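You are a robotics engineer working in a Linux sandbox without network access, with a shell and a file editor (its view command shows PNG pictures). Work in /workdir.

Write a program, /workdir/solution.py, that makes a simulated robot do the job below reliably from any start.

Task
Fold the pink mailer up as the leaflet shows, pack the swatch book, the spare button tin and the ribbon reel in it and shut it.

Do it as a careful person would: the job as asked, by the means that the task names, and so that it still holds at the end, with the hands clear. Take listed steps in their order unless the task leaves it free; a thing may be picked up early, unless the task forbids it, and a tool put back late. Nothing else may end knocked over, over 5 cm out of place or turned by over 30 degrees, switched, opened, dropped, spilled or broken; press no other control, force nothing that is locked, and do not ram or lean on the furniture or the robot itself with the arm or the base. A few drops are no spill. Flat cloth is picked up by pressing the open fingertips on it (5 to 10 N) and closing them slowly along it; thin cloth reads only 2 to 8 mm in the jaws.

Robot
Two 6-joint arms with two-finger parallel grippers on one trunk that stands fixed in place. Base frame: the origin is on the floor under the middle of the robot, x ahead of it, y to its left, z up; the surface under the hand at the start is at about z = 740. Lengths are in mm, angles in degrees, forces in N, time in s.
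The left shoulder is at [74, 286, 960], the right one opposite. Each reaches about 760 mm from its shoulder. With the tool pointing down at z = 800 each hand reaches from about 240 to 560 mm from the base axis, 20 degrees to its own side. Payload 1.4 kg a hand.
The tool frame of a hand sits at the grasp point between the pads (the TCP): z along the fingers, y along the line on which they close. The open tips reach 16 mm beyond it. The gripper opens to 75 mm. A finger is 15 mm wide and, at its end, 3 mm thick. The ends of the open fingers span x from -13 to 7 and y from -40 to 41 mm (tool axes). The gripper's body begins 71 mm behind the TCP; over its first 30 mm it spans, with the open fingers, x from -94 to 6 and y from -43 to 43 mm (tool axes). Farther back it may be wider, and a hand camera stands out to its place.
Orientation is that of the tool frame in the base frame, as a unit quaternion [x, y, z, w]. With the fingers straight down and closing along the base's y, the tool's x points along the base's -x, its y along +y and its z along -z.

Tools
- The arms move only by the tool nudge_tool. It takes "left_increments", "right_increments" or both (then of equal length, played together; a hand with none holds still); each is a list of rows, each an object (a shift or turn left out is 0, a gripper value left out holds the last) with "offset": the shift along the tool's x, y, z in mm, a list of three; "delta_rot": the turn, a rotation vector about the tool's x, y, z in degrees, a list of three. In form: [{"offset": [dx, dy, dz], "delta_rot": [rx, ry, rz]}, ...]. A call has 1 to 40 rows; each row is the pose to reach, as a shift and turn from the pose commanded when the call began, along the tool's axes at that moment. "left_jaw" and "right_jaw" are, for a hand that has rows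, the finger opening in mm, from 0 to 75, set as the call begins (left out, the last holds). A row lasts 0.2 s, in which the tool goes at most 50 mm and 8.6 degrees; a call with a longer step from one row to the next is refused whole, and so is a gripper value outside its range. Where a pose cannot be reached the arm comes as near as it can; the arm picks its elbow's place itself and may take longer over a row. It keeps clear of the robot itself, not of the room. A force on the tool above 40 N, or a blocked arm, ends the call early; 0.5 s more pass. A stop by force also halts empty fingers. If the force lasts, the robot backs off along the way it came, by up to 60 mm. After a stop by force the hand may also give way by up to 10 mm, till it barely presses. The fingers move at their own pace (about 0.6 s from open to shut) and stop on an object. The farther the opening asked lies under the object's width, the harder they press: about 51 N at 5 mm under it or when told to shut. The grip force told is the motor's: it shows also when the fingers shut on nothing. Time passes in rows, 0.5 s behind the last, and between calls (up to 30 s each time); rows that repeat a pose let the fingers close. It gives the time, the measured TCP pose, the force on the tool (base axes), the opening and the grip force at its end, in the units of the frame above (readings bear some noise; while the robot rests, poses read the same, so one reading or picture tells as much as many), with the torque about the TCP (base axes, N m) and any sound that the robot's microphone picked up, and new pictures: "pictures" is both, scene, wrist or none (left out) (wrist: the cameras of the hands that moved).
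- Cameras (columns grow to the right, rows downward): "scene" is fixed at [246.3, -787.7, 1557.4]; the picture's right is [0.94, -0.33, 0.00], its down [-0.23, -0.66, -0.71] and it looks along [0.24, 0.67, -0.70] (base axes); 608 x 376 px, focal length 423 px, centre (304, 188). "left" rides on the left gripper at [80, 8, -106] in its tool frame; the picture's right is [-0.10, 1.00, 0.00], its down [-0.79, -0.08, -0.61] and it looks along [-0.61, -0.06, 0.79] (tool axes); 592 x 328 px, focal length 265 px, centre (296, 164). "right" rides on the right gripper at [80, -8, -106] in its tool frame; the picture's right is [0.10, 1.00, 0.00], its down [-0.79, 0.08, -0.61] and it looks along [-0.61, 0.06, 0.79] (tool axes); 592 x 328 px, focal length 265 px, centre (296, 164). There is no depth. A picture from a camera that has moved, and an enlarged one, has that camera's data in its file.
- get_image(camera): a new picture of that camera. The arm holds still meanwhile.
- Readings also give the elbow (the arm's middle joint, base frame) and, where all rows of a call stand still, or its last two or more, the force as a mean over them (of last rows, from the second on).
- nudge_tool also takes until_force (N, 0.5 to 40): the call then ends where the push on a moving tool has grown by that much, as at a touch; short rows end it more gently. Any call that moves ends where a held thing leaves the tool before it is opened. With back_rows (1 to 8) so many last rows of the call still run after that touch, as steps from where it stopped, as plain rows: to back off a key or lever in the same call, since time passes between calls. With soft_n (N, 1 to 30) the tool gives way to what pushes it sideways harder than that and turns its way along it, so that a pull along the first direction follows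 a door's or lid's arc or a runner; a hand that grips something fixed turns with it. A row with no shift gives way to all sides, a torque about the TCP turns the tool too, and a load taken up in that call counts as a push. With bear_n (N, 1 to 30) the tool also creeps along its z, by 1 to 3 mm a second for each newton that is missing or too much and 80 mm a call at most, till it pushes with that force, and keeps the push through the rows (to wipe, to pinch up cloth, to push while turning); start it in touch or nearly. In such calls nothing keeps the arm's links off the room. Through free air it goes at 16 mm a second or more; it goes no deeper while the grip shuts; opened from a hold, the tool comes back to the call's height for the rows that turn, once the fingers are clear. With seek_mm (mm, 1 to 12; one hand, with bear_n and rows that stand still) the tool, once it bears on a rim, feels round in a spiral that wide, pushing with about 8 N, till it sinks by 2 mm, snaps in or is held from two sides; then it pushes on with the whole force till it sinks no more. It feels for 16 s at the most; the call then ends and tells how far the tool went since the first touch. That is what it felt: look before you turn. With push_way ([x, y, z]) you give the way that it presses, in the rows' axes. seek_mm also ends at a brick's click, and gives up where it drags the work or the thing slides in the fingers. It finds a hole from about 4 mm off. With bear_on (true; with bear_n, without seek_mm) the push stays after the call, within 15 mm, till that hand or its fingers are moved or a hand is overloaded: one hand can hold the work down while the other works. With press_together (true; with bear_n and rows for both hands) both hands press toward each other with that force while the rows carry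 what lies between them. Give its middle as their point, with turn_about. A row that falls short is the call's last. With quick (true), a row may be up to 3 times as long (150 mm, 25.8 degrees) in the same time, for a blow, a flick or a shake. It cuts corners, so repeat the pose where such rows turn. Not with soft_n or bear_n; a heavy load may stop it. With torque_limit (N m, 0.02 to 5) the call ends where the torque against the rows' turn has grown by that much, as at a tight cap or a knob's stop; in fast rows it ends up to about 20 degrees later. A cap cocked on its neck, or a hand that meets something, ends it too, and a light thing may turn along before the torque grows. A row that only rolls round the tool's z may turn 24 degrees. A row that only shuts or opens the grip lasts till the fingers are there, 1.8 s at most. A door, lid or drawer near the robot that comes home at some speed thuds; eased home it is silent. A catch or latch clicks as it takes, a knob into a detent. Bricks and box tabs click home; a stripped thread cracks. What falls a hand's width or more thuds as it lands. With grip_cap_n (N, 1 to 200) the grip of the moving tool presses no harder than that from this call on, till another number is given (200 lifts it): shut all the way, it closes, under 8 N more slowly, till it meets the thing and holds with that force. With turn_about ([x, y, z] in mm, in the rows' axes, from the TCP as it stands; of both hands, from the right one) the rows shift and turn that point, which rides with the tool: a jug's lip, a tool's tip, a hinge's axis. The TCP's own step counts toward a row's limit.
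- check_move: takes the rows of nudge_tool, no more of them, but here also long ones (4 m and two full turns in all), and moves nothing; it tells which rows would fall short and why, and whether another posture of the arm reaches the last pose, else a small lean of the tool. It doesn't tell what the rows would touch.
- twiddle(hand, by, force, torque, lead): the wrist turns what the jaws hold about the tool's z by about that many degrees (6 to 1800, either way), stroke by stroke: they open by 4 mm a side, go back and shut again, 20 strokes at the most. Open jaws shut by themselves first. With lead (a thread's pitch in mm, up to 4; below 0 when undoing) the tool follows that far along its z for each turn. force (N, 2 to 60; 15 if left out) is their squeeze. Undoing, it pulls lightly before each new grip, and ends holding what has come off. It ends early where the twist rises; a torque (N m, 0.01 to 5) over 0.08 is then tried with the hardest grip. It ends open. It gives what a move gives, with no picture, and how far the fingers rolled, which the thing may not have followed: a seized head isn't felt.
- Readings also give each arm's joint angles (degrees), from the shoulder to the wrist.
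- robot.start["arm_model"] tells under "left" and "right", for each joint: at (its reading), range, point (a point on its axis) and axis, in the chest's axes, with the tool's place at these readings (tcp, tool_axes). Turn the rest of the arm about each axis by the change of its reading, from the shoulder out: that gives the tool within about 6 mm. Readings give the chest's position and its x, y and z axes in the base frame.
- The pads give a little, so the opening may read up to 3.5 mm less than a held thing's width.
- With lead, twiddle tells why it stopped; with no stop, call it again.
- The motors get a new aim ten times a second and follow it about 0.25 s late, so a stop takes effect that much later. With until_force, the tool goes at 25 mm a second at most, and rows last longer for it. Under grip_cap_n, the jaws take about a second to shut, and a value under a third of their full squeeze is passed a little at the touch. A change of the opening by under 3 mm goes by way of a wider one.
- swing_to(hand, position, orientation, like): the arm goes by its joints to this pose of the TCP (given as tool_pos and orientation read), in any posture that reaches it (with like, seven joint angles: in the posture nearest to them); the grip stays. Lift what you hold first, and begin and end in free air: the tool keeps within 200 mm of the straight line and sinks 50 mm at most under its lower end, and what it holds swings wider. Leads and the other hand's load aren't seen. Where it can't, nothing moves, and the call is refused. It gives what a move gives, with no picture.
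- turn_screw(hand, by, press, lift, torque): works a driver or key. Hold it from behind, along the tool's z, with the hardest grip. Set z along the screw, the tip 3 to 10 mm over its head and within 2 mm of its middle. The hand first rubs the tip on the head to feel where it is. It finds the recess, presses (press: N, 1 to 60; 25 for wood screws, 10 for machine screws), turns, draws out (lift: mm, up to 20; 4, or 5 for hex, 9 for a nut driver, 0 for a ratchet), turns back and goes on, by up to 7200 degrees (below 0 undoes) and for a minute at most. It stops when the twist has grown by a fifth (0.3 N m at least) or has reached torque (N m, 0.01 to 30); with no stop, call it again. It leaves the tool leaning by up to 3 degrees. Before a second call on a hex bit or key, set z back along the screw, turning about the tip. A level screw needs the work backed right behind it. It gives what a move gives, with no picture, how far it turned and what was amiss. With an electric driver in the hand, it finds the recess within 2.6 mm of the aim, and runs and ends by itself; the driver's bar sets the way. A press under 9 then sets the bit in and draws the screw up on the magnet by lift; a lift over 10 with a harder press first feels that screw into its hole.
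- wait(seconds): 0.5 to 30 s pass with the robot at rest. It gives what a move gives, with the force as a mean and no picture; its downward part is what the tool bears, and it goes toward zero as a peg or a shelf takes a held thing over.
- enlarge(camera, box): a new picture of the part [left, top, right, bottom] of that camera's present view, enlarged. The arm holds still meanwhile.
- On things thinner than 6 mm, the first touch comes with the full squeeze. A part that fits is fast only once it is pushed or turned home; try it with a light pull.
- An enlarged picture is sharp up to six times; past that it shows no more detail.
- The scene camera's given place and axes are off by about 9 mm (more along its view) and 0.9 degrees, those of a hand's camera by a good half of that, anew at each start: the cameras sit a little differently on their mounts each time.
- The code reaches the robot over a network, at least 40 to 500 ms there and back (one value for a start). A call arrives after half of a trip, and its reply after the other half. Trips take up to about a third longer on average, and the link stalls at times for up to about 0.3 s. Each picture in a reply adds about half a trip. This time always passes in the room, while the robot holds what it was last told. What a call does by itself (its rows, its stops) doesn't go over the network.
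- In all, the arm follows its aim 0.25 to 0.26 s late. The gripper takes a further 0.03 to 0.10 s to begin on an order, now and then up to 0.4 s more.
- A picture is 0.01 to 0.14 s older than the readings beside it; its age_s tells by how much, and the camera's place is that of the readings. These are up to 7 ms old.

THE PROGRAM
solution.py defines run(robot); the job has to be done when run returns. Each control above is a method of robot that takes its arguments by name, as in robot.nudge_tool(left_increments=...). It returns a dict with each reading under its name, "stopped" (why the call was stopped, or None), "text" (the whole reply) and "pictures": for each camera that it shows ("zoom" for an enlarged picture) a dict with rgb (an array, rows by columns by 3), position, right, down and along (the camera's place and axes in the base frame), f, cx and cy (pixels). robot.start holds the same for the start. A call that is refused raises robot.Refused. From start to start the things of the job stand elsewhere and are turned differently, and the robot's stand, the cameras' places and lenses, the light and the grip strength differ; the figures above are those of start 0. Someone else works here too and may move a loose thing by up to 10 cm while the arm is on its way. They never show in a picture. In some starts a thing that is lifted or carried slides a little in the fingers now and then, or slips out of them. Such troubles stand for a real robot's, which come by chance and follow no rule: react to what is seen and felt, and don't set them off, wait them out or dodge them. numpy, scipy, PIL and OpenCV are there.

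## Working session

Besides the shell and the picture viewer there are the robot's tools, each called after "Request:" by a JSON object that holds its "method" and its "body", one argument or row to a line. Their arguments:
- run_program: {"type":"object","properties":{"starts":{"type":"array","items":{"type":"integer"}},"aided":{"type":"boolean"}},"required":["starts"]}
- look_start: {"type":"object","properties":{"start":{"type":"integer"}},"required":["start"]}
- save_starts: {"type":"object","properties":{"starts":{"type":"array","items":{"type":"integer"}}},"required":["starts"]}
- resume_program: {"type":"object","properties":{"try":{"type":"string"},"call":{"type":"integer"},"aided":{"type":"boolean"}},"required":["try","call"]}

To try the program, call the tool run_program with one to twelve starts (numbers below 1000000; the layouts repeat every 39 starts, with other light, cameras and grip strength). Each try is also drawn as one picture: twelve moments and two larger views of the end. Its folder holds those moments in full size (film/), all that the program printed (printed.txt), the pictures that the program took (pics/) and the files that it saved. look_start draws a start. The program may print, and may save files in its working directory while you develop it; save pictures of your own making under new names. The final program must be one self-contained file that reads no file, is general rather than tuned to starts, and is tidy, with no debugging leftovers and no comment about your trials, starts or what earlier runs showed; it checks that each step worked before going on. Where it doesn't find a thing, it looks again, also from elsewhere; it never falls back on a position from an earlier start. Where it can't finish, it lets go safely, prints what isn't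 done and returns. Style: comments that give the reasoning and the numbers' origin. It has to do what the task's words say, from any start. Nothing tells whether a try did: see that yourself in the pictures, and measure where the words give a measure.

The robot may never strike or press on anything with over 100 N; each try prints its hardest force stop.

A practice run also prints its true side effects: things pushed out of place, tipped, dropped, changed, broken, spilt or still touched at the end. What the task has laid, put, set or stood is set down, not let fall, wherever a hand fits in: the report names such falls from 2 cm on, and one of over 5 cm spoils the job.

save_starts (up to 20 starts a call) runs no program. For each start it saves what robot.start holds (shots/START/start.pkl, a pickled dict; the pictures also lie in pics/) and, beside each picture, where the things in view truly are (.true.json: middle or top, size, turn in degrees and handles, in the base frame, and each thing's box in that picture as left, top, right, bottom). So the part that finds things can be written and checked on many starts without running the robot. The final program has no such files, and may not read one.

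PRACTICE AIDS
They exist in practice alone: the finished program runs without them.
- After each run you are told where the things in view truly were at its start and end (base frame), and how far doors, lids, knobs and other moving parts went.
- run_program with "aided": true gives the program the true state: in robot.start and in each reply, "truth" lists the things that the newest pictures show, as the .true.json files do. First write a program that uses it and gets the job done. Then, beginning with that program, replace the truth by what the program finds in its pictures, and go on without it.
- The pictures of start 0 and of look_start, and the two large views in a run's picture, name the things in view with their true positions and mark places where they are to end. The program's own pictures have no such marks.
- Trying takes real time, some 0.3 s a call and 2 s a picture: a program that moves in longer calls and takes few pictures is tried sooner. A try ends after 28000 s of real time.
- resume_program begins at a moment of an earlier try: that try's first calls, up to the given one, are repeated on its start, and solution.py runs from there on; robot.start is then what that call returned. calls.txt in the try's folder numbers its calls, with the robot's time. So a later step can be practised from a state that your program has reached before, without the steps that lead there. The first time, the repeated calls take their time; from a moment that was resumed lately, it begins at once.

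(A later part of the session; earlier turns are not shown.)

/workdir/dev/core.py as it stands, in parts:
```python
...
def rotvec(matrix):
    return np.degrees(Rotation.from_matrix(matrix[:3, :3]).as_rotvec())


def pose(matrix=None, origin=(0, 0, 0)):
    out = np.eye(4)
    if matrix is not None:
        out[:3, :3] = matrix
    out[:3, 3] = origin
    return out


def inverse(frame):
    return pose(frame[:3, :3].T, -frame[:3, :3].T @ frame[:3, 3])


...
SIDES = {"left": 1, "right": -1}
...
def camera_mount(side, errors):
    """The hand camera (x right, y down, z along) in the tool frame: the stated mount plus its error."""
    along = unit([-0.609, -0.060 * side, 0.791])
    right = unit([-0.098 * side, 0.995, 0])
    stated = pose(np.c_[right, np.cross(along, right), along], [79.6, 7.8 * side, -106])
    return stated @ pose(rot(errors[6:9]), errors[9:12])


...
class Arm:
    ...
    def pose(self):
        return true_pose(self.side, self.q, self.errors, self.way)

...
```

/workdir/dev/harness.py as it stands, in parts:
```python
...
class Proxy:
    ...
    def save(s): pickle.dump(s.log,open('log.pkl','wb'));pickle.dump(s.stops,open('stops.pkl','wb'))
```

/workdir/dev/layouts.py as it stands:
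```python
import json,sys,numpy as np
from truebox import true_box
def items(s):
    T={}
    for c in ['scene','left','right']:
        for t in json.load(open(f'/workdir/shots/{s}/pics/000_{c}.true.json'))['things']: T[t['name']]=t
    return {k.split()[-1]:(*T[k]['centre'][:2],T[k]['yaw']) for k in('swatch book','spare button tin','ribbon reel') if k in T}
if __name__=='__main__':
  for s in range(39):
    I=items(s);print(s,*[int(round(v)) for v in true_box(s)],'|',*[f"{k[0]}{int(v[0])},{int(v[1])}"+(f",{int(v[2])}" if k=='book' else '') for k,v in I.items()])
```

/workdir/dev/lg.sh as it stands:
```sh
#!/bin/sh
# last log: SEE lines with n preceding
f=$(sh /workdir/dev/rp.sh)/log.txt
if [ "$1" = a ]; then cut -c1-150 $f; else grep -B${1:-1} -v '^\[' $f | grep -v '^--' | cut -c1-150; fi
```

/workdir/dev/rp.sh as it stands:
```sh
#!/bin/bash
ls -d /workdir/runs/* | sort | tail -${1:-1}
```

Request:
{"method": "resume_program", "body": {
  "try": "062_start16",
  "call": 418,
  "aided": true
}}

```text
start 16: the program ran to its end; ended at 880 s after 24 calls; force stops 0; side effects: none; picture: runs/064_start16/film.png
truly, at the start (base frame, mm): pink mailer middle [399.0, 109.0, 741.0], turned -14.0 degrees; swatch book middle [300.0, 452.0, 748.0], turned 52.0 degrees; pink mailer inside top [400.0, 113.0, 743.0], turned -14.0 degrees; spare button tin middle [408.0, -145.0, 748.0], turned -2.0 degrees; ribbon reel middle [335.0, -71.0, 748.0], turned -163.0 degrees; pink mailer left front ear middle [264.0, 49.0, 741.0], turned to -0.0 degrees (shut 90.0, open 0.0); pink mailer front wall middle [376.0, 19.0, 741.0], turned to 0.0 degrees (shut 90.0, open 0.0); pink mailer left back ear middle [309.0, 226.0, 741.0], turned to 0.0 degrees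 (shut 90.0, open 0.0); pink mailer left lid wing middle [338.0, 314.0, 741.0], turned to 0.0 degrees (shut 90.0, open 0.0); pink mailer left outer wall middle [273.0, 141.0, 741.0], turned to -0.0 degrees (shut 90.0, open 0.0); pink mailer left wall top middle [234.0, 151.0, 741.0], turned to 0.0 degrees (shut 90.0, open 0.0); pink mailer back wall middle [421.0, 200.0, 741.0], turned to -0.0 degrees (shut 90.0, open 0.0); pink mailer left inner wall middle [196.0, 161.0, 741.0], turned to 0.0 degrees (shut 90.0, open 0.0); pink mailer lid middle [444.0, 288.0, 741.0], turned to -0.0 degrees (shut 90.0, open 0.0); pink mailer right front ear middle [488.0, -8.0, 741.0], turned to -0.0 degrees (shut 90.0, open 0.0); pink mailer tuck flap middle [465.0, 373.0, 741.0], turned to -0.0 degrees (shut 90.0, open 0.0)
truly, at the end (base frame, mm): pink mailer middle [354.0, -41.0, 741.0], turned -50.0 degrees; swatch book middle [331.0, -16.0, 751.0], turned 41.0 degrees; pink mailer inside top [357.0, -39.0, 743.0], turned -50.0 degrees; spare button tin middle [351.0, -81.0, 751.0], turned 23.0 degrees; ribbon reel middle [391.0, -50.0, 751.0], turned -123.0 degrees; pink mailer right front ear middle [387.0, -131.0, 777.0], turned to 89.5 degrees (shut 90.0, open 0.0); leaflet middle [608.0, -271.0, 873.0], turned -91.0 degrees; pink mailer right wall top middle [411.0, -111.0, 815.0], turned to 80.4 degrees (shut 90.0, open 0.0); pink mailer right outer wall middle [413.0, -113.0, 778.0], turned to 89.7 degrees (shut 90.0, open 0.0); pink mailer right inner wall middle [409.0, -108.0, 780.0], turned to 98.9 degrees (shut 90.0, open 0.0); pink mailer right lid wing middle [406.0, -102.0, 785.0], turned to 93.5 degrees (shut 90.0, open 0.0); pink mailer front wall middle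 [310.0, -78.0, 778.0], turned to 89.0 degrees (shut 90.0, open 0.0); pink mailer tuck flap middle [312.0, -76.0, 777.0], turned to 88.3 degrees (shut 90.0, open 0.0); pink mailer right back ear middle [435.0, -91.0, 776.0], turned to 89.5 degrees (shut 90.0, open 0.0); pink mailer lid middle [354.0, -41.0, 812.0], turned to 91.3 degrees (shut 90.0, open 0.0); pink mailer left wall top middle [296.0, 28.0, 815.0], turned to 82.9 degrees (shut 90.0, open 0.0)
truly, parts that move: pink mailer left front ear turns from 90 (shut) to 0 (open) degrees: -0 at the start, -0 to 89.5 on the way, 89.5 at the end; pink mailer front wall turns from 90 (shut) to 0 (open) degrees: 0 at the start, 0 to 90.8 on the way, 89 at the end; pink mailer left back ear turns from 90 (shut) to 0 (open) degrees: 0 at the start, 0 to 89.5 on the way, 89.5 at the end; pink mailer left lid wing turns from 90 (shut) to 0 (open) degrees: 0 at the start, 0 to 93.2 on the way, 93.2 at the end; pink mailer left outer wall turns from 90 (shut) to 0 (open) degrees: -0 at the start, -0 to -0 on the way, -0 at the end; pink mailer left wall top turns from 90 (shut) to 0 (open) degrees: 0 at the start, 0 to 82.9 on the way, 82.9 at the end; pink mailer back wall turns from 90 (shut) to 0 (open) degrees: -0 at the start, -0 to 91 on the way, 91 at the end; pink mailer left inner wall turns from 90 (shut) to 0 (open) degrees: 0 at the start, 0 to 0 on the way, 0 at the end
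```

```bash
cd /workdir; sh dev/lg.sh 1 ; python3 dev/show.py -s .6 -c 4 l
```

```text
[423] l -12,34,157 off -12,2,-2 F 1.5,0.3,-4.2 o44 
   SEE 424: box 354 -41 741 -50.0 0 lid=12 tuck=117 RbackE=91
[425] l -11,-2,139 off -11,-2,-5 F 1.0,-0.5,-3.2 o44 
   SEE 426: box 354 -41 741 -50.0 0 lid=26 tuck=120
[427] l -9,-23,108 off -9,4,-3 F 1.6,0.7,-1.6 o44 
   SEE 428: box 354 -41 741 -50.0 0 lid=52 tuck=121
[429] l -9,-28,91 off -9,5,-4 F 1.6,0.9,-1.7 o44 
   SEE 430: box 354 -41 741 -50.0 0 lid=64 tuck=120
[431] l -8,-44,86 off -8,1,-3 F 1.2,-0.8,-3.1 o44 
   SEE 432: box 354 -41 741 -50.0 0 front=89 lid=75 tuck=102
[433] l -7,-48,66 off -6,3,0 F 0.9,-0.2,-10.5 o44 
   SEE 434: box 354 -41 741 -50.0 0 lid=91 tuck=88
[437] r 93,-6,113 off 2,1,-1 F -0.2,0.5,-0.5 o0 
   SEE 438: box 354 -41 741 -50.0 0 RbackE=90
[441] r 261,-247,188 off -0,0,-1 F -0.0,0.1,0.9 o0 
   SEE 442: box 354 -41 741 -50.0 0
['424 zoom', '426 zoom', '428 zoom', '430 zoom', '432 zoom', '434 zoom', '438 zoom', '442 zoom']
```

View /workdir/dev/a.png

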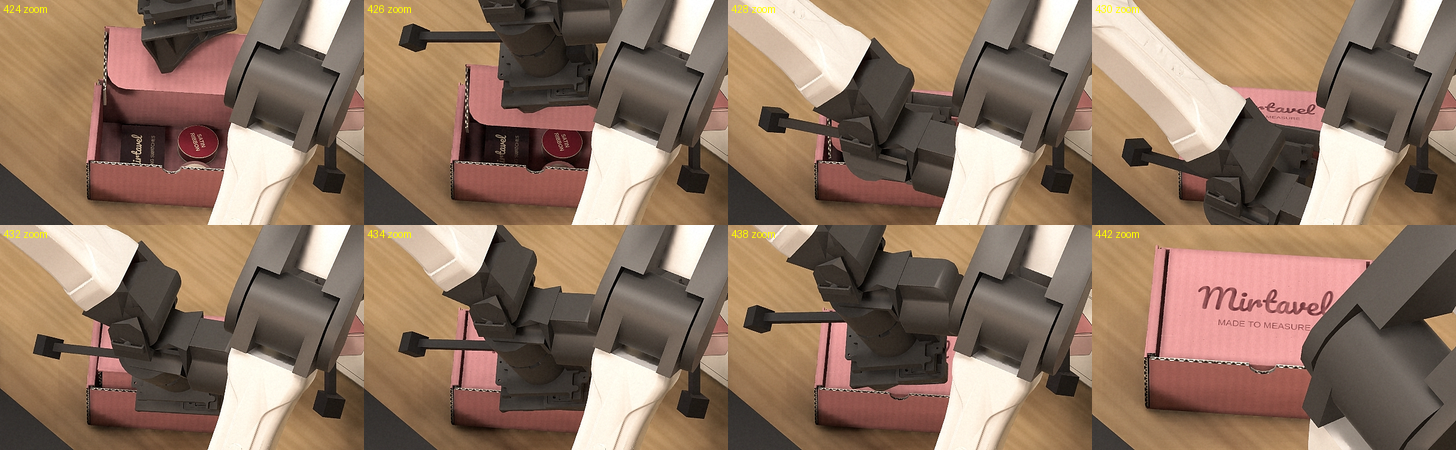

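```bash
cd /workdir
mkdir -p bak; cp -r src bak/src_0200; cat dev/expcal.py dev/model0.py dev/gn.py dev/truebox.py; cd dev; python3 layouts.py
```

```text
from core import *
import core
from harness import say
import model0
def find_tip(c,u0):
    lum=c['rgb'].astype('f4').mean(-1);x,y=int(u0[0]),int(u0[1])
    p=cv2.resize(lum[y-22:y+26,x-22:x+22],None,fx=6,fy=6,interpolation=cv2.INTER_CUBIC)
    if np.percentile(p[:36],5)<85: return None
    thr=(np.median(p[:60])+np.percentile(p,4))/2
    n,lab=cv2.connectedComponents((p<thr).astype('u1'));k=np.bincount(lab[-1][lab[-1]>0],minlength=2).argmax()
    if k==0: return None
    m=lab==k;top=np.argmax(m.any(1));xs=np.nonzero(m[top+9])[0]
    if top<10 or len(xs)>60: return None
    return np.array([x-22+(xs.mean()+.5)/6,y-22+(top)/6])
from gn import gn
TIPS=np.array([[5.4,-38.8,15.6],[5.4,38.8,15.6]])
def pj(C,P): p=apply(inverse(C),P);return p[...,:2]/p[...,2:]*264.8+[296,164]
def calibrate(B,M,n=14):
    rng=np.random.default_rng(1)
    park={h:hand_pose([330,430*SIDES[h],935],30*SIDES[h]) for h in SIDES}
    for h,a in B.arms.items(): B.swing(a,park[h])
    o,_=model0.outline();P=apply(M,np.c_[o,0*o[:,0]])
    for h,a in B.arms.items():
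        X=camera_mount(a.side,a.errors);D=[];tips=[]
        while len(D)<n:
            ax=rng.normal(size=2);ax*=rng.uniform(0,45)/np.linalg.norm(ax)
            T=hand_pose([rng.uniform(240,520),rng.uniform(-100,250)*a.side,rng.uniform(810,920)],rng.uniform(-60,130)*-a.side,ax)
            q,mm=a.solve(T)
            if mm<10: continue
            path=[chain(a.side,a.goal+(q-a.goal)*t)[0] for t in np.linspace(0,1,12)]
            if min(p[2,3] for p in path)<815 or min((p@X)[0,3] for p in path)<190 or min(p[0,3] for p in path)<220: continue
            u=pj(T@X,P);vis=(u[:,0]>0)&(u[:,0]<592)&(u[:,1]>0)&(u[:,1]<np.where(abs(u[:,0]-296)<80,280,170))
            if vis.sum()<190: continue
            B.swing(a,T,rest=2);c=B.call('get_image',camera=h)['pictures'][h]
            C,k,e=model0.fitflat(c,M);Pp,tg,m=model0.fitflat.obs
            say('cal',h,k,e,a.goal-a.q)
            D.append((a.q.copy(),a.way.copy(),Pp[::2],tg[::2]+.5,m[::2],gravity_torque(a.side,a.q),e))
            U=[find_tip(c,u) for u in pj(X,TIPS)]
            if all(u is not None for u in U): tips.append(U)
        tp=np.median(tips,0);say(tp,np.std(tips,0),len(tips))
        def res(x):
            X=camera_mount(a.side,x)
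            return np.concatenate([((pj(true_pose(a.side,q,x,w,g)@X,Pp)-tg)*m).sum(1)*.5 for q,w,Pp,tg,m,g,e in D if e<.45]+[np.tile((pj(X,TIPS)-tp).ravel(),10)])
        x,r,sd=gn(res,np.zeros(35),ARM_SIGMA);say(h,'rms',2*1.48*np.median(abs(r)),x)
        B.swing(a,park[h]);a.errors=x
import numpy as np,cv2
from lib0 import *
TH=2.8
def sym(h): return h+[(-x,y) for x,y in h[::-1]]
def build():
    P={}
    def add(n,par,piv,ax,poly): P[n]=dict(par=par,piv=np.array([*piv,0.]),ax=np.array([*ax,0.]),poly=np.array(poly,float))
    add('floor',None,(0,0),(0,0),sym([(93.2,-56.5),(93.2,56.5)]))
    add('front',"floor",(0,-56.5),(-1,0),sym([(0.01,-118.3),(7.8,-121.5),(11,-129.3),(90.7,-129.3),(90.7,-56.5)]))
    add('back','floor',(0,56.5),(1,0),sym([(90.6,56.5),(90.6,129.6)]))
    add('lid','back',(0,129.6),(1,0),sym([(83,129.6),(83,239.2)]))
    add('tuck','lid',(0,239.2),(1,0),sym([(77.7,239.2),(77.7,283.5),(76,291.8),(71.3,299),(64.2,303.9),(55.8,305.6)]))
    for n,s in(('R',1),('L',-1)):
        def side(name,par,x,poly): add(name+n,par,(s*x,0),(0,-s),[(s*a,b) for a,b in poly][::s])
        ear=[(90,59.8),(138.9,59.8),(142.9,63.8),(142.9,111.5),(117.5,125.7),(90,127.4)]
        side('bear','back',90,ear);side('fear','front',90,[(a,-b) for a,b in ear][::-1])
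        side('outer','floor',93.2,[(93.2,-56.3),(98.2,-57.9),(166.4,-57.9),(166.4,57.9),(98.2,57.9),(93.2,56.3)])
        side('top','outer'+n,166.4,[(166.4,-53.9),(173.2,-53.9),(173.2,53.9),(166.4,53.9)])
        side('inner','top'+n,173.2,[(173.2,-53.9),(245,-50.6),(245,50.6),(173.2,53.9)])
        side('wing','lid',82,[(82,132.2),(92.3,133.6),(103.4,137.6),(115.9,145.4),(132.5,161.1),(146.4,178.5),(146.4,210),(82,232.8)])
    return P
PAN=build()
def frames(ang):
    F={}
    for n,p in PAN.items():
        if p['par'] is None: F[n]=np.eye(4);continue
        R=rv(p['ax']*ang.get(n,0));F[n]=F[p['par']]@pose(R,p['piv']-R@p['piv'])
    return F
def inside(poly,q):
    a=poly[:,None,:];b=np.roll(poly,-1,0)[:,None,:]
    c=((a[...,1]>q[:,1])!=(b[...,1]>q[:,1]))&(q[:,0]<(b[...,0]-a[...,0])*(q[:,1]-a[...,1])/(b[...,1]-a[...,1]+1e-12)+a[...,0])
    return c.sum(0)%2==1
def outline(step=5):
    pts=[];nor=[]
    for n,p in PAN.items():
        for a,b in zip(p['poly'],np.roll(p['poly'],-1,0)):
            l=np.linalg.norm(b-a);k=int(l/step)
            if k<1: continue
            t=(b-a)/l
            for i in range(k): pts.append(a+(b-a)*(i+.5)/k);nor.append([t[1],-t[0]])
    pts=np.array(pts);nor=np.array(nor);ok=np.ones(len(pts),bool)
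    for p in PAN.values(): ok&=~inside(p['poly'],pts+nor*6)&~inside(p['poly'],pts+nor*1)
    return pts[ok],nor[ok]
def camT(c): return pose(np.c_[c['right'],c['down'],c['along']],c['position'])
def proj(c,C,P):
    d=(P-C[:3,3])@C[:3,:3];return d[...,:2]/np.maximum(d[...,2:],1)*c['f']+[c['cx']-.5,c['cy']-.5]
def pinkness(rgb):
    f=rgb.astype('f4');return (f[...,0]+f[...,2]-2*f[...,1])/(f.sum(-1)+30)
def samp(im,uv): return cv2.remap(im,uv[...,0].astype('f4'),uv[...,1].astype('f4'),cv2.INTER_LINEAR,borderMode=cv2.BORDER_REPLICATE)
def fitflat(c,M):
    """camera pose from the flat blank at M"""
    from scipy.optimize import least_squares
    o,n=outline();P=np.c_[o,np.full(len(o),TH/2)]@M[:3,:3].T+M[:3,3];N=np.c_[n,0*n[:,0]]@M[:3,:3].T
    C0=camT(c);k=pinkness(c['rgb']);lum=c['rgb'].astype('f4').mean(-1)
    hi=np.percentile(k,93);tab=np.median(k[k<hi*.4]);H,W=k.shape
    x=np.zeros(6);CC=lambda x:pose(rv(x[:3])@C0[:3,:3],C0[:3,3]+x[3:])
    for rad in(30,20,12,8,5,3,3):
        u=proj(c,CC(x),P);t=proj(c,CC(x),P+np.cross([0,0,1],N))-u;m=np.c_[t[:,1],-t[:,0]];m/=np.linalg.norm(m,axis=1)[:,None]
        m*=np.sign(((proj(c,CC(x),P+N)-u)*m).sum(1))[:,None]
        s=np.arange(-rad-3,rad+3.1,.5);uv=u[:,None]+m[:,None]*s[None,:,None]
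        v=samp(k,uv);l=samp(lum,uv)
        g=(v[:,:-4]-v[:,4:]);g[:,:4]=0;g[:,-4:]=0;j=g.argmax(1);r=np.arange(len(j))
        gm,gp=g[r,np.maximum(j-1,0)],g[r,np.minimum(j+1,g.shape[1]-1)];d=s[j+2]+.5*np.clip(.5*(gp-gm)/(2*g[r,j]-gm-gp+1e-9),-.5,.5)
        ok=(g[r,j]>.35*(hi-tab))&(l[r,np.minimum(j+9,len(s)-1)]>.5*l[r,np.maximum(j-2,0)])&(u[:,0]>3)&(u[:,0]<W-3)&(u[:,1]>3)&(u[:,1]<H-3)
        tg=u+m*d[:,None]
        f=lambda x:np.r_[((proj(c,CC(x),P[ok])-tg[ok])*m[ok]).sum(1),x[:3]/4,x[3:]/15]
        rr=least_squares(f,x,loss='cauchy',f_scale=max(.5,rad/6));x=rr.x
    good=np.abs(rr.fun[:-6])<1;fitflat.obs=(P[ok][good],tg[ok][good],m[ok][good])
    return CC(x),ok.sum(),np.median(np.abs(rr.fun))
import numpy as np
def gn(res,x,sig,nprior=0,it=8,scale=1.):
    for k in range(it):
        r=res(x);J=np.array([(res(x+e*sig*1e-3)-r)*1e3 for e in np.eye(len(x))]).T
        w=1/(1+(r/(scale*max(1,8/2**k)))**2)
        H=J.T@(J*w[:,None])+np.eye(len(x));x=x-sig*np.linalg.solve(H,J.T@(w*r)+x/sig)
    return x,res(x),np.sqrt(np.diag(np.linalg.inv(H)))*sig

import json,numpy as np
LOC={'':(0,0),'right outer wall':(130.0,0),'left outer wall':(-130,0),'right wall top':(169.9,0),'left wall top':(-169.9,0),'right inner wall':(209.05,0),'left inner wall':(-209.05,0),'front wall':(0,-92.9),'back wall':(0,93),'right front ear':(115.2,-91.6),'left front ear':(-115.2,-91.6),'right back ear':(115.2,91.6),'left back ear':(-115.2,91.6),'left lid wing':(-109.1,184),'right lid wing':(109.1,184),'lid':(0,184.5)}
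def true_box(s):
    T={}
    for c in ['scene','left','right']:
        for t in json.load(open(f'/workdir/shots/{s}/pics/000_{c}.true.json'))['things']: T[t['name'].replace('pink mailer','').strip()]=t
    a=np.array([complex(*LOC[k]) for k in LOC if k in T]);b=np.array([complex(*T[k]['centre'][:2]) for k in LOC if k in T])
    r=np.vdot(a-a.mean(),b-b.mean());r/=abs(r);c=b.mean()-r*a.mean()
    return c.real,c.imag,np.degrees(np.angle(r))
0 308 -106 -66 | b437,315,-179 t501,-237 r426,-396
1 345 -17 -91 | b463,406,6 t465,-368 r474,-256
2 360 117 -78 | b403,454,-42 t284,-92 r473,-288
3 366 -72 -28 | b286,309,80 t520,-279 r334,-289
4 354 -69 -75 | b309,319,-56 t376,-366 r568,-219
5 462 91 -11 | b350,376,20 t583,-149 r510,-219
6 420 -69 -56 | b352,321,-46 t318,-422 r492,-421
7 518 87 9 | b339,550,-156 t488,-276 r400,-218
8 455 207 -9 | b315,510,5 t479,-171 r503,-343
9 285 12 -100 | b472,306,27 t467,-245 r328,-317
10 477 13 -158 | b334,255,78 t377,-386 r344,-183
11 421 38 -71 | b475,311,-41 t312,-234 r398,-268
12 407 86 -61 | b347,465,-83 t417,-173 r287,-219
13 397 -66 -79 | b392,347,140 t330,-305 r568,-297
14 400 16 -104 | b383,391,45 t329,-287 r558,-221
15 359 21 -78 | b436,341,-110 t519,-206 r386,-317
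16 399 109 -14 | b300,452,52 t408,-145 r335,-71
17 442 132 -78 | b348,433,154 t393,-122 r376,-256
18 332 -60 -53 | b290,272,-103 t240,-338 r409,-421
19 451 152 -51 | b427,470,175 t423,-271 r437,-350
20 321 1 -88 | b516,305,72 t236,-213 r472,-276
21 401 76 -114 | b378,419,96 t334,-435 r378,-239
22 480 119 -67 | b265,307,-130 t409,-236 r486,-363
23 403 -35 -67 | b444,338,4 t296,-288 r414,-282
24 439 136 -174 | b332,355,-39 t335,-294 r574,-188
25 449 128 166 | b321,336,129 t258,-246 r243,-145
26 421 25 -100 | b326,299,-29 t329,-436 r519,-372
27 394 -29 -65 | b390,272,88 t323,-272 r536,-369
28 415 -72 -78 | b305,291,-41 t347,-296 r547,-382
29 305 -90 -99 | b300,247,-90 t368,-366 r525,-336
30 460 18 -42 | b356,301,-101 t385,-255 r491,-324
31 384 109 -61 | b445,527,-136 t329,-224 r424,-225
32 468 211 -12 | b341,574,33 t546,-160 r323,-21
33 383 31 -82 | b352,351,-55 t433,-304 r561,-203
34 443 79 -168 | b327,409,166 t304,-221 r383,-239
35 366 128 -72 | b508,424,176 t504,-158 r373,-211
36 411 67 -89 | b556,295,-53 t301,-125 r342,-296
37 390 -27 -120 | b412,349,24 t496,-347 r340,-332
38 373 97 -159 | b419,321,165 t370,-286 r528,-265
```

```bash
cd /workdir; python3 - <<'E'
import json,numpy as np,pickle
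from PIL import Image,ImageDraw
W=Image.new('RGB',(304*6,188*7))
for s in range(39):
    im=Image.open(f'shots/{s}/pics/000_scene.png').resize((304,188),Image.LANCZOS);ImageDraw.Draw(im).text((2,2),str(s),fill=(255,255,0));W.paste(im,(304*(s%6),188*(s//6)))
    T={}
    for c in('scene','left','right'):
        for t in json.load(open(f'shots/{s}/pics/000_{c}.true.json'))['things']: T[t['name']]=t
    l=T.get('leaflet');c=json.load(open(f'shots/{s}/pics/000_scene.json'))
    print(s,l and (l['centre'][:2],l['yaw']),np.round(c['position']).astype(int).tolist(),[k for k in T if 'mailer' not in k and k not in('leaflet','swatch book','spare button tin','ribbon reel')],end='; ')
W.save('dev/a.png')
E
```

```text
0 None [246, -788, 1557] []; 1 None [-181, 921, 2223] []; 2 None [-398, -656, 1605] []; 3 None [126, 674, 1513] []; 4 None [108, -757, 1593] []; 5 None [722, -760, 1424] []; 6 None [237, -322, 1829] []; 7 None [-204, 1108, 2249] []; 8 None [-690, 724, 2135] []; 9 None [120, -100, 1828] []; 10 None [266, -949, 1367] []; 11 None [223, -1063, 1589] []; 12 None [228, -186, 1785] []; 13 None [248, -1051, 1761] []; 14 None [-26, 621, 1986] []; 15 None [300, -950, 1236] []; 16 None [-299, -553, 1918] []; 17 None [-143, -532, 1933] []; 18 None [161, -368, 1819] []; 19 None [-26, 529, 1600] []; 20 None [160, -974, 1087] []; 21 None [62, 748, 1969] []; 22 None [2, -778, 1476] []; 23 None [-225, 995, 2046] []; 24 None [306, -788, 1478] []; 25 None [180, -730, 1543] []; 26 None [-308, -920, 1673] []; 27 None [249, 568, 1553] []; 28 None [-112, -1157, 1578] []; 29 None [100, 580, 1521] []; 30 None [171, -229, 1828] []; 31 None [95, 668, 1666] []; 32 None [342, -809, 1095] []; 33 None [-124, -751, 1888] []; 34 None [183, -653, 1576] []; 35 None [38, 1115, 1527] []; 36 None [323, 713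, 1411] []; 37 None [-52, 762, 1849] []; 38 None [19, 950, 1545] []; 
```

View /workdir/dev/a.png

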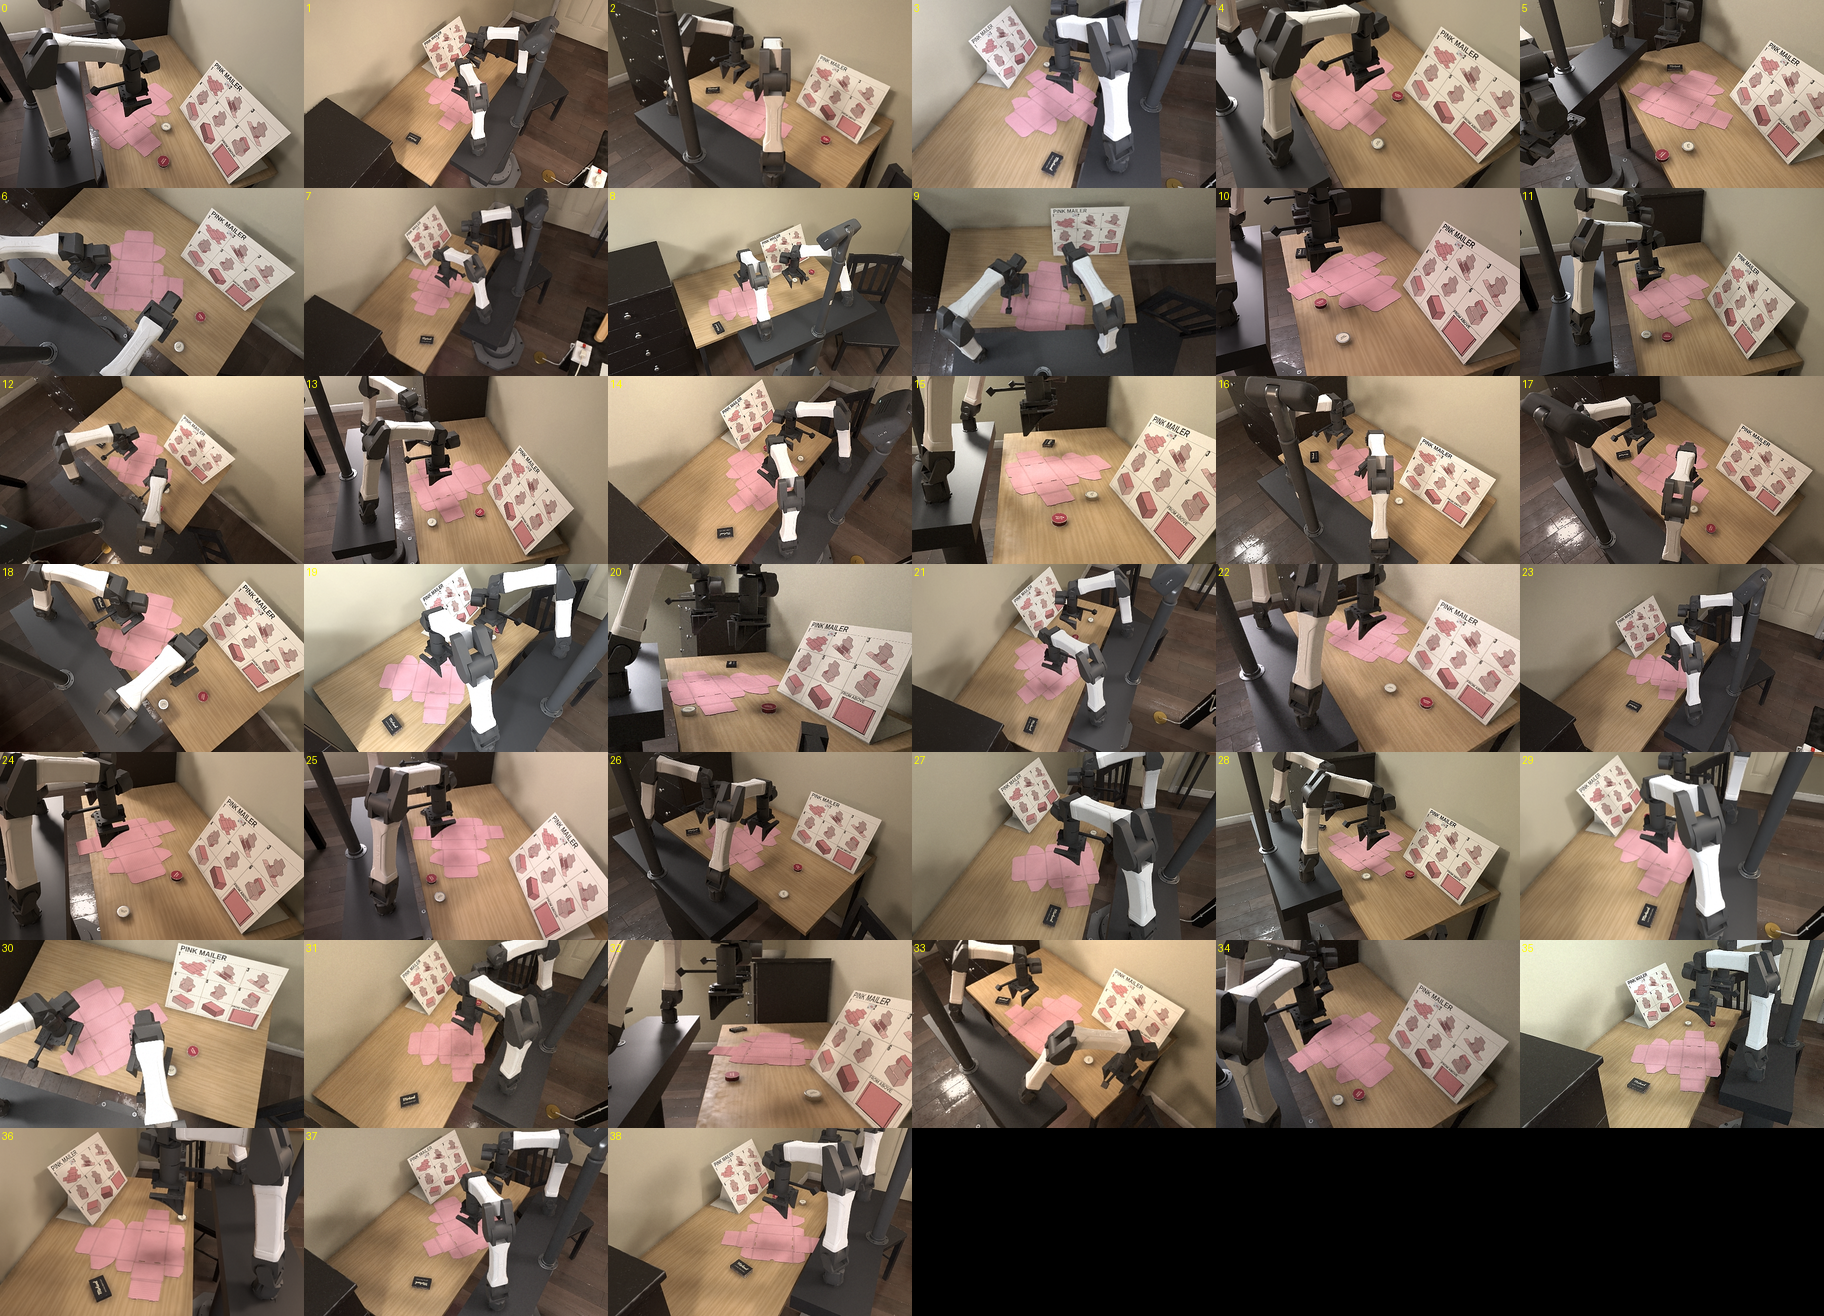

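```bash
cd /workdir/dev; cat > t3.py <<'E'
from core import *
import pickle
np.set_printoptions(precision=2,suppress=True,linewidth=200)
R=[]
for s in range(39):
    r=pickle.load(open(f'../shots/{s}/start.pkl','rb'))
    for h,sd in SIDES.items():
        c=r['pictures'][h];C=pose(np.c_[c['right'],c['down'],c['along']],c['position']);T=pose(Rotation.from_quat(r[h+'_orientation']).as_matrix(),r[h+'_tool_pos'])
        E=inverse(camera_mount(sd,np.zeros(35)))@inverse(T)@C
        R.append(np.r_[rotvec(E),E[:3,3],c['f'],c['cx'],c['cy'],c['rgb'].shape[:2],r[h+'_tool_pos'],r['chest position']])
R=np.array(R);print(R.min(0));print(R.max(0));print(R.std(0));print(c.keys(),r.keys())
print(sorted({pickle.load(open(f'../shots/{s}/start.pkl','rb'))['pictures']['scene']['rgb'].shape for s in range(39)}))
E
python3 t3.py; python3 - <<'E'
from PIL import Image,ImageDraw
W=Image.new('RGB',(296*6,164*6))
for i,s in enumerate(range(0,36,2)):
  for k,h in enumerate(('left','right')):
    j=2*i+k;im=Image.open(f'../shots/{s+(s==4)}/pics/000_{h}.png').resize((296,164),Image.LANCZOS);ImageDraw.Draw(im).text((2,2),f'{s}{h}',fill=(255,255,0));W.paste(im,(296*(j%6),164*(j//6)))
W.save('a.png')
E
```

```text
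[  -0.14   -0.17   -0.19   -1.57   -2.29   -0.91  264.8   296.    164.    328.    592.    256.4  -532.4   949.8    -0.2    -0.2   959.8 ]
[   0.15    0.17    0.14    1.62    0.84    4.21  264.8   296.    164.    328.    592.    382.    262.5  1020.8     0.2     0.3   960.3 ]
[  0.07   0.07   0.07   0.78   0.81   0.89   0.     0.     0.     0.     0.    32.82 180.4   22.16   0.11   0.1    0.13]
dict_keys(['position', 'right', 'down', 'along', 'f', 'cx', 'cy', 'age_s', 'rgb']) dict_keys(['stopped', 'text', 'time_s', 'left_tool_pos', 'left_orientation', 'left_wrist_force', 'left_wrist_torque', 'left_opening', 'left_grasp_force', 'left_joint angles', 'left_elbow', 'right_tool_pos', 'right_orientation', 'right_wrist_force', 'right_wrist_torque', 'right_opening', 'right_grasp_force', 'right_joint angles', 'right_elbow', 'chest position', 'chest axes', 'pictures', 'arm_model'])
[(376, 608, 3)]
```

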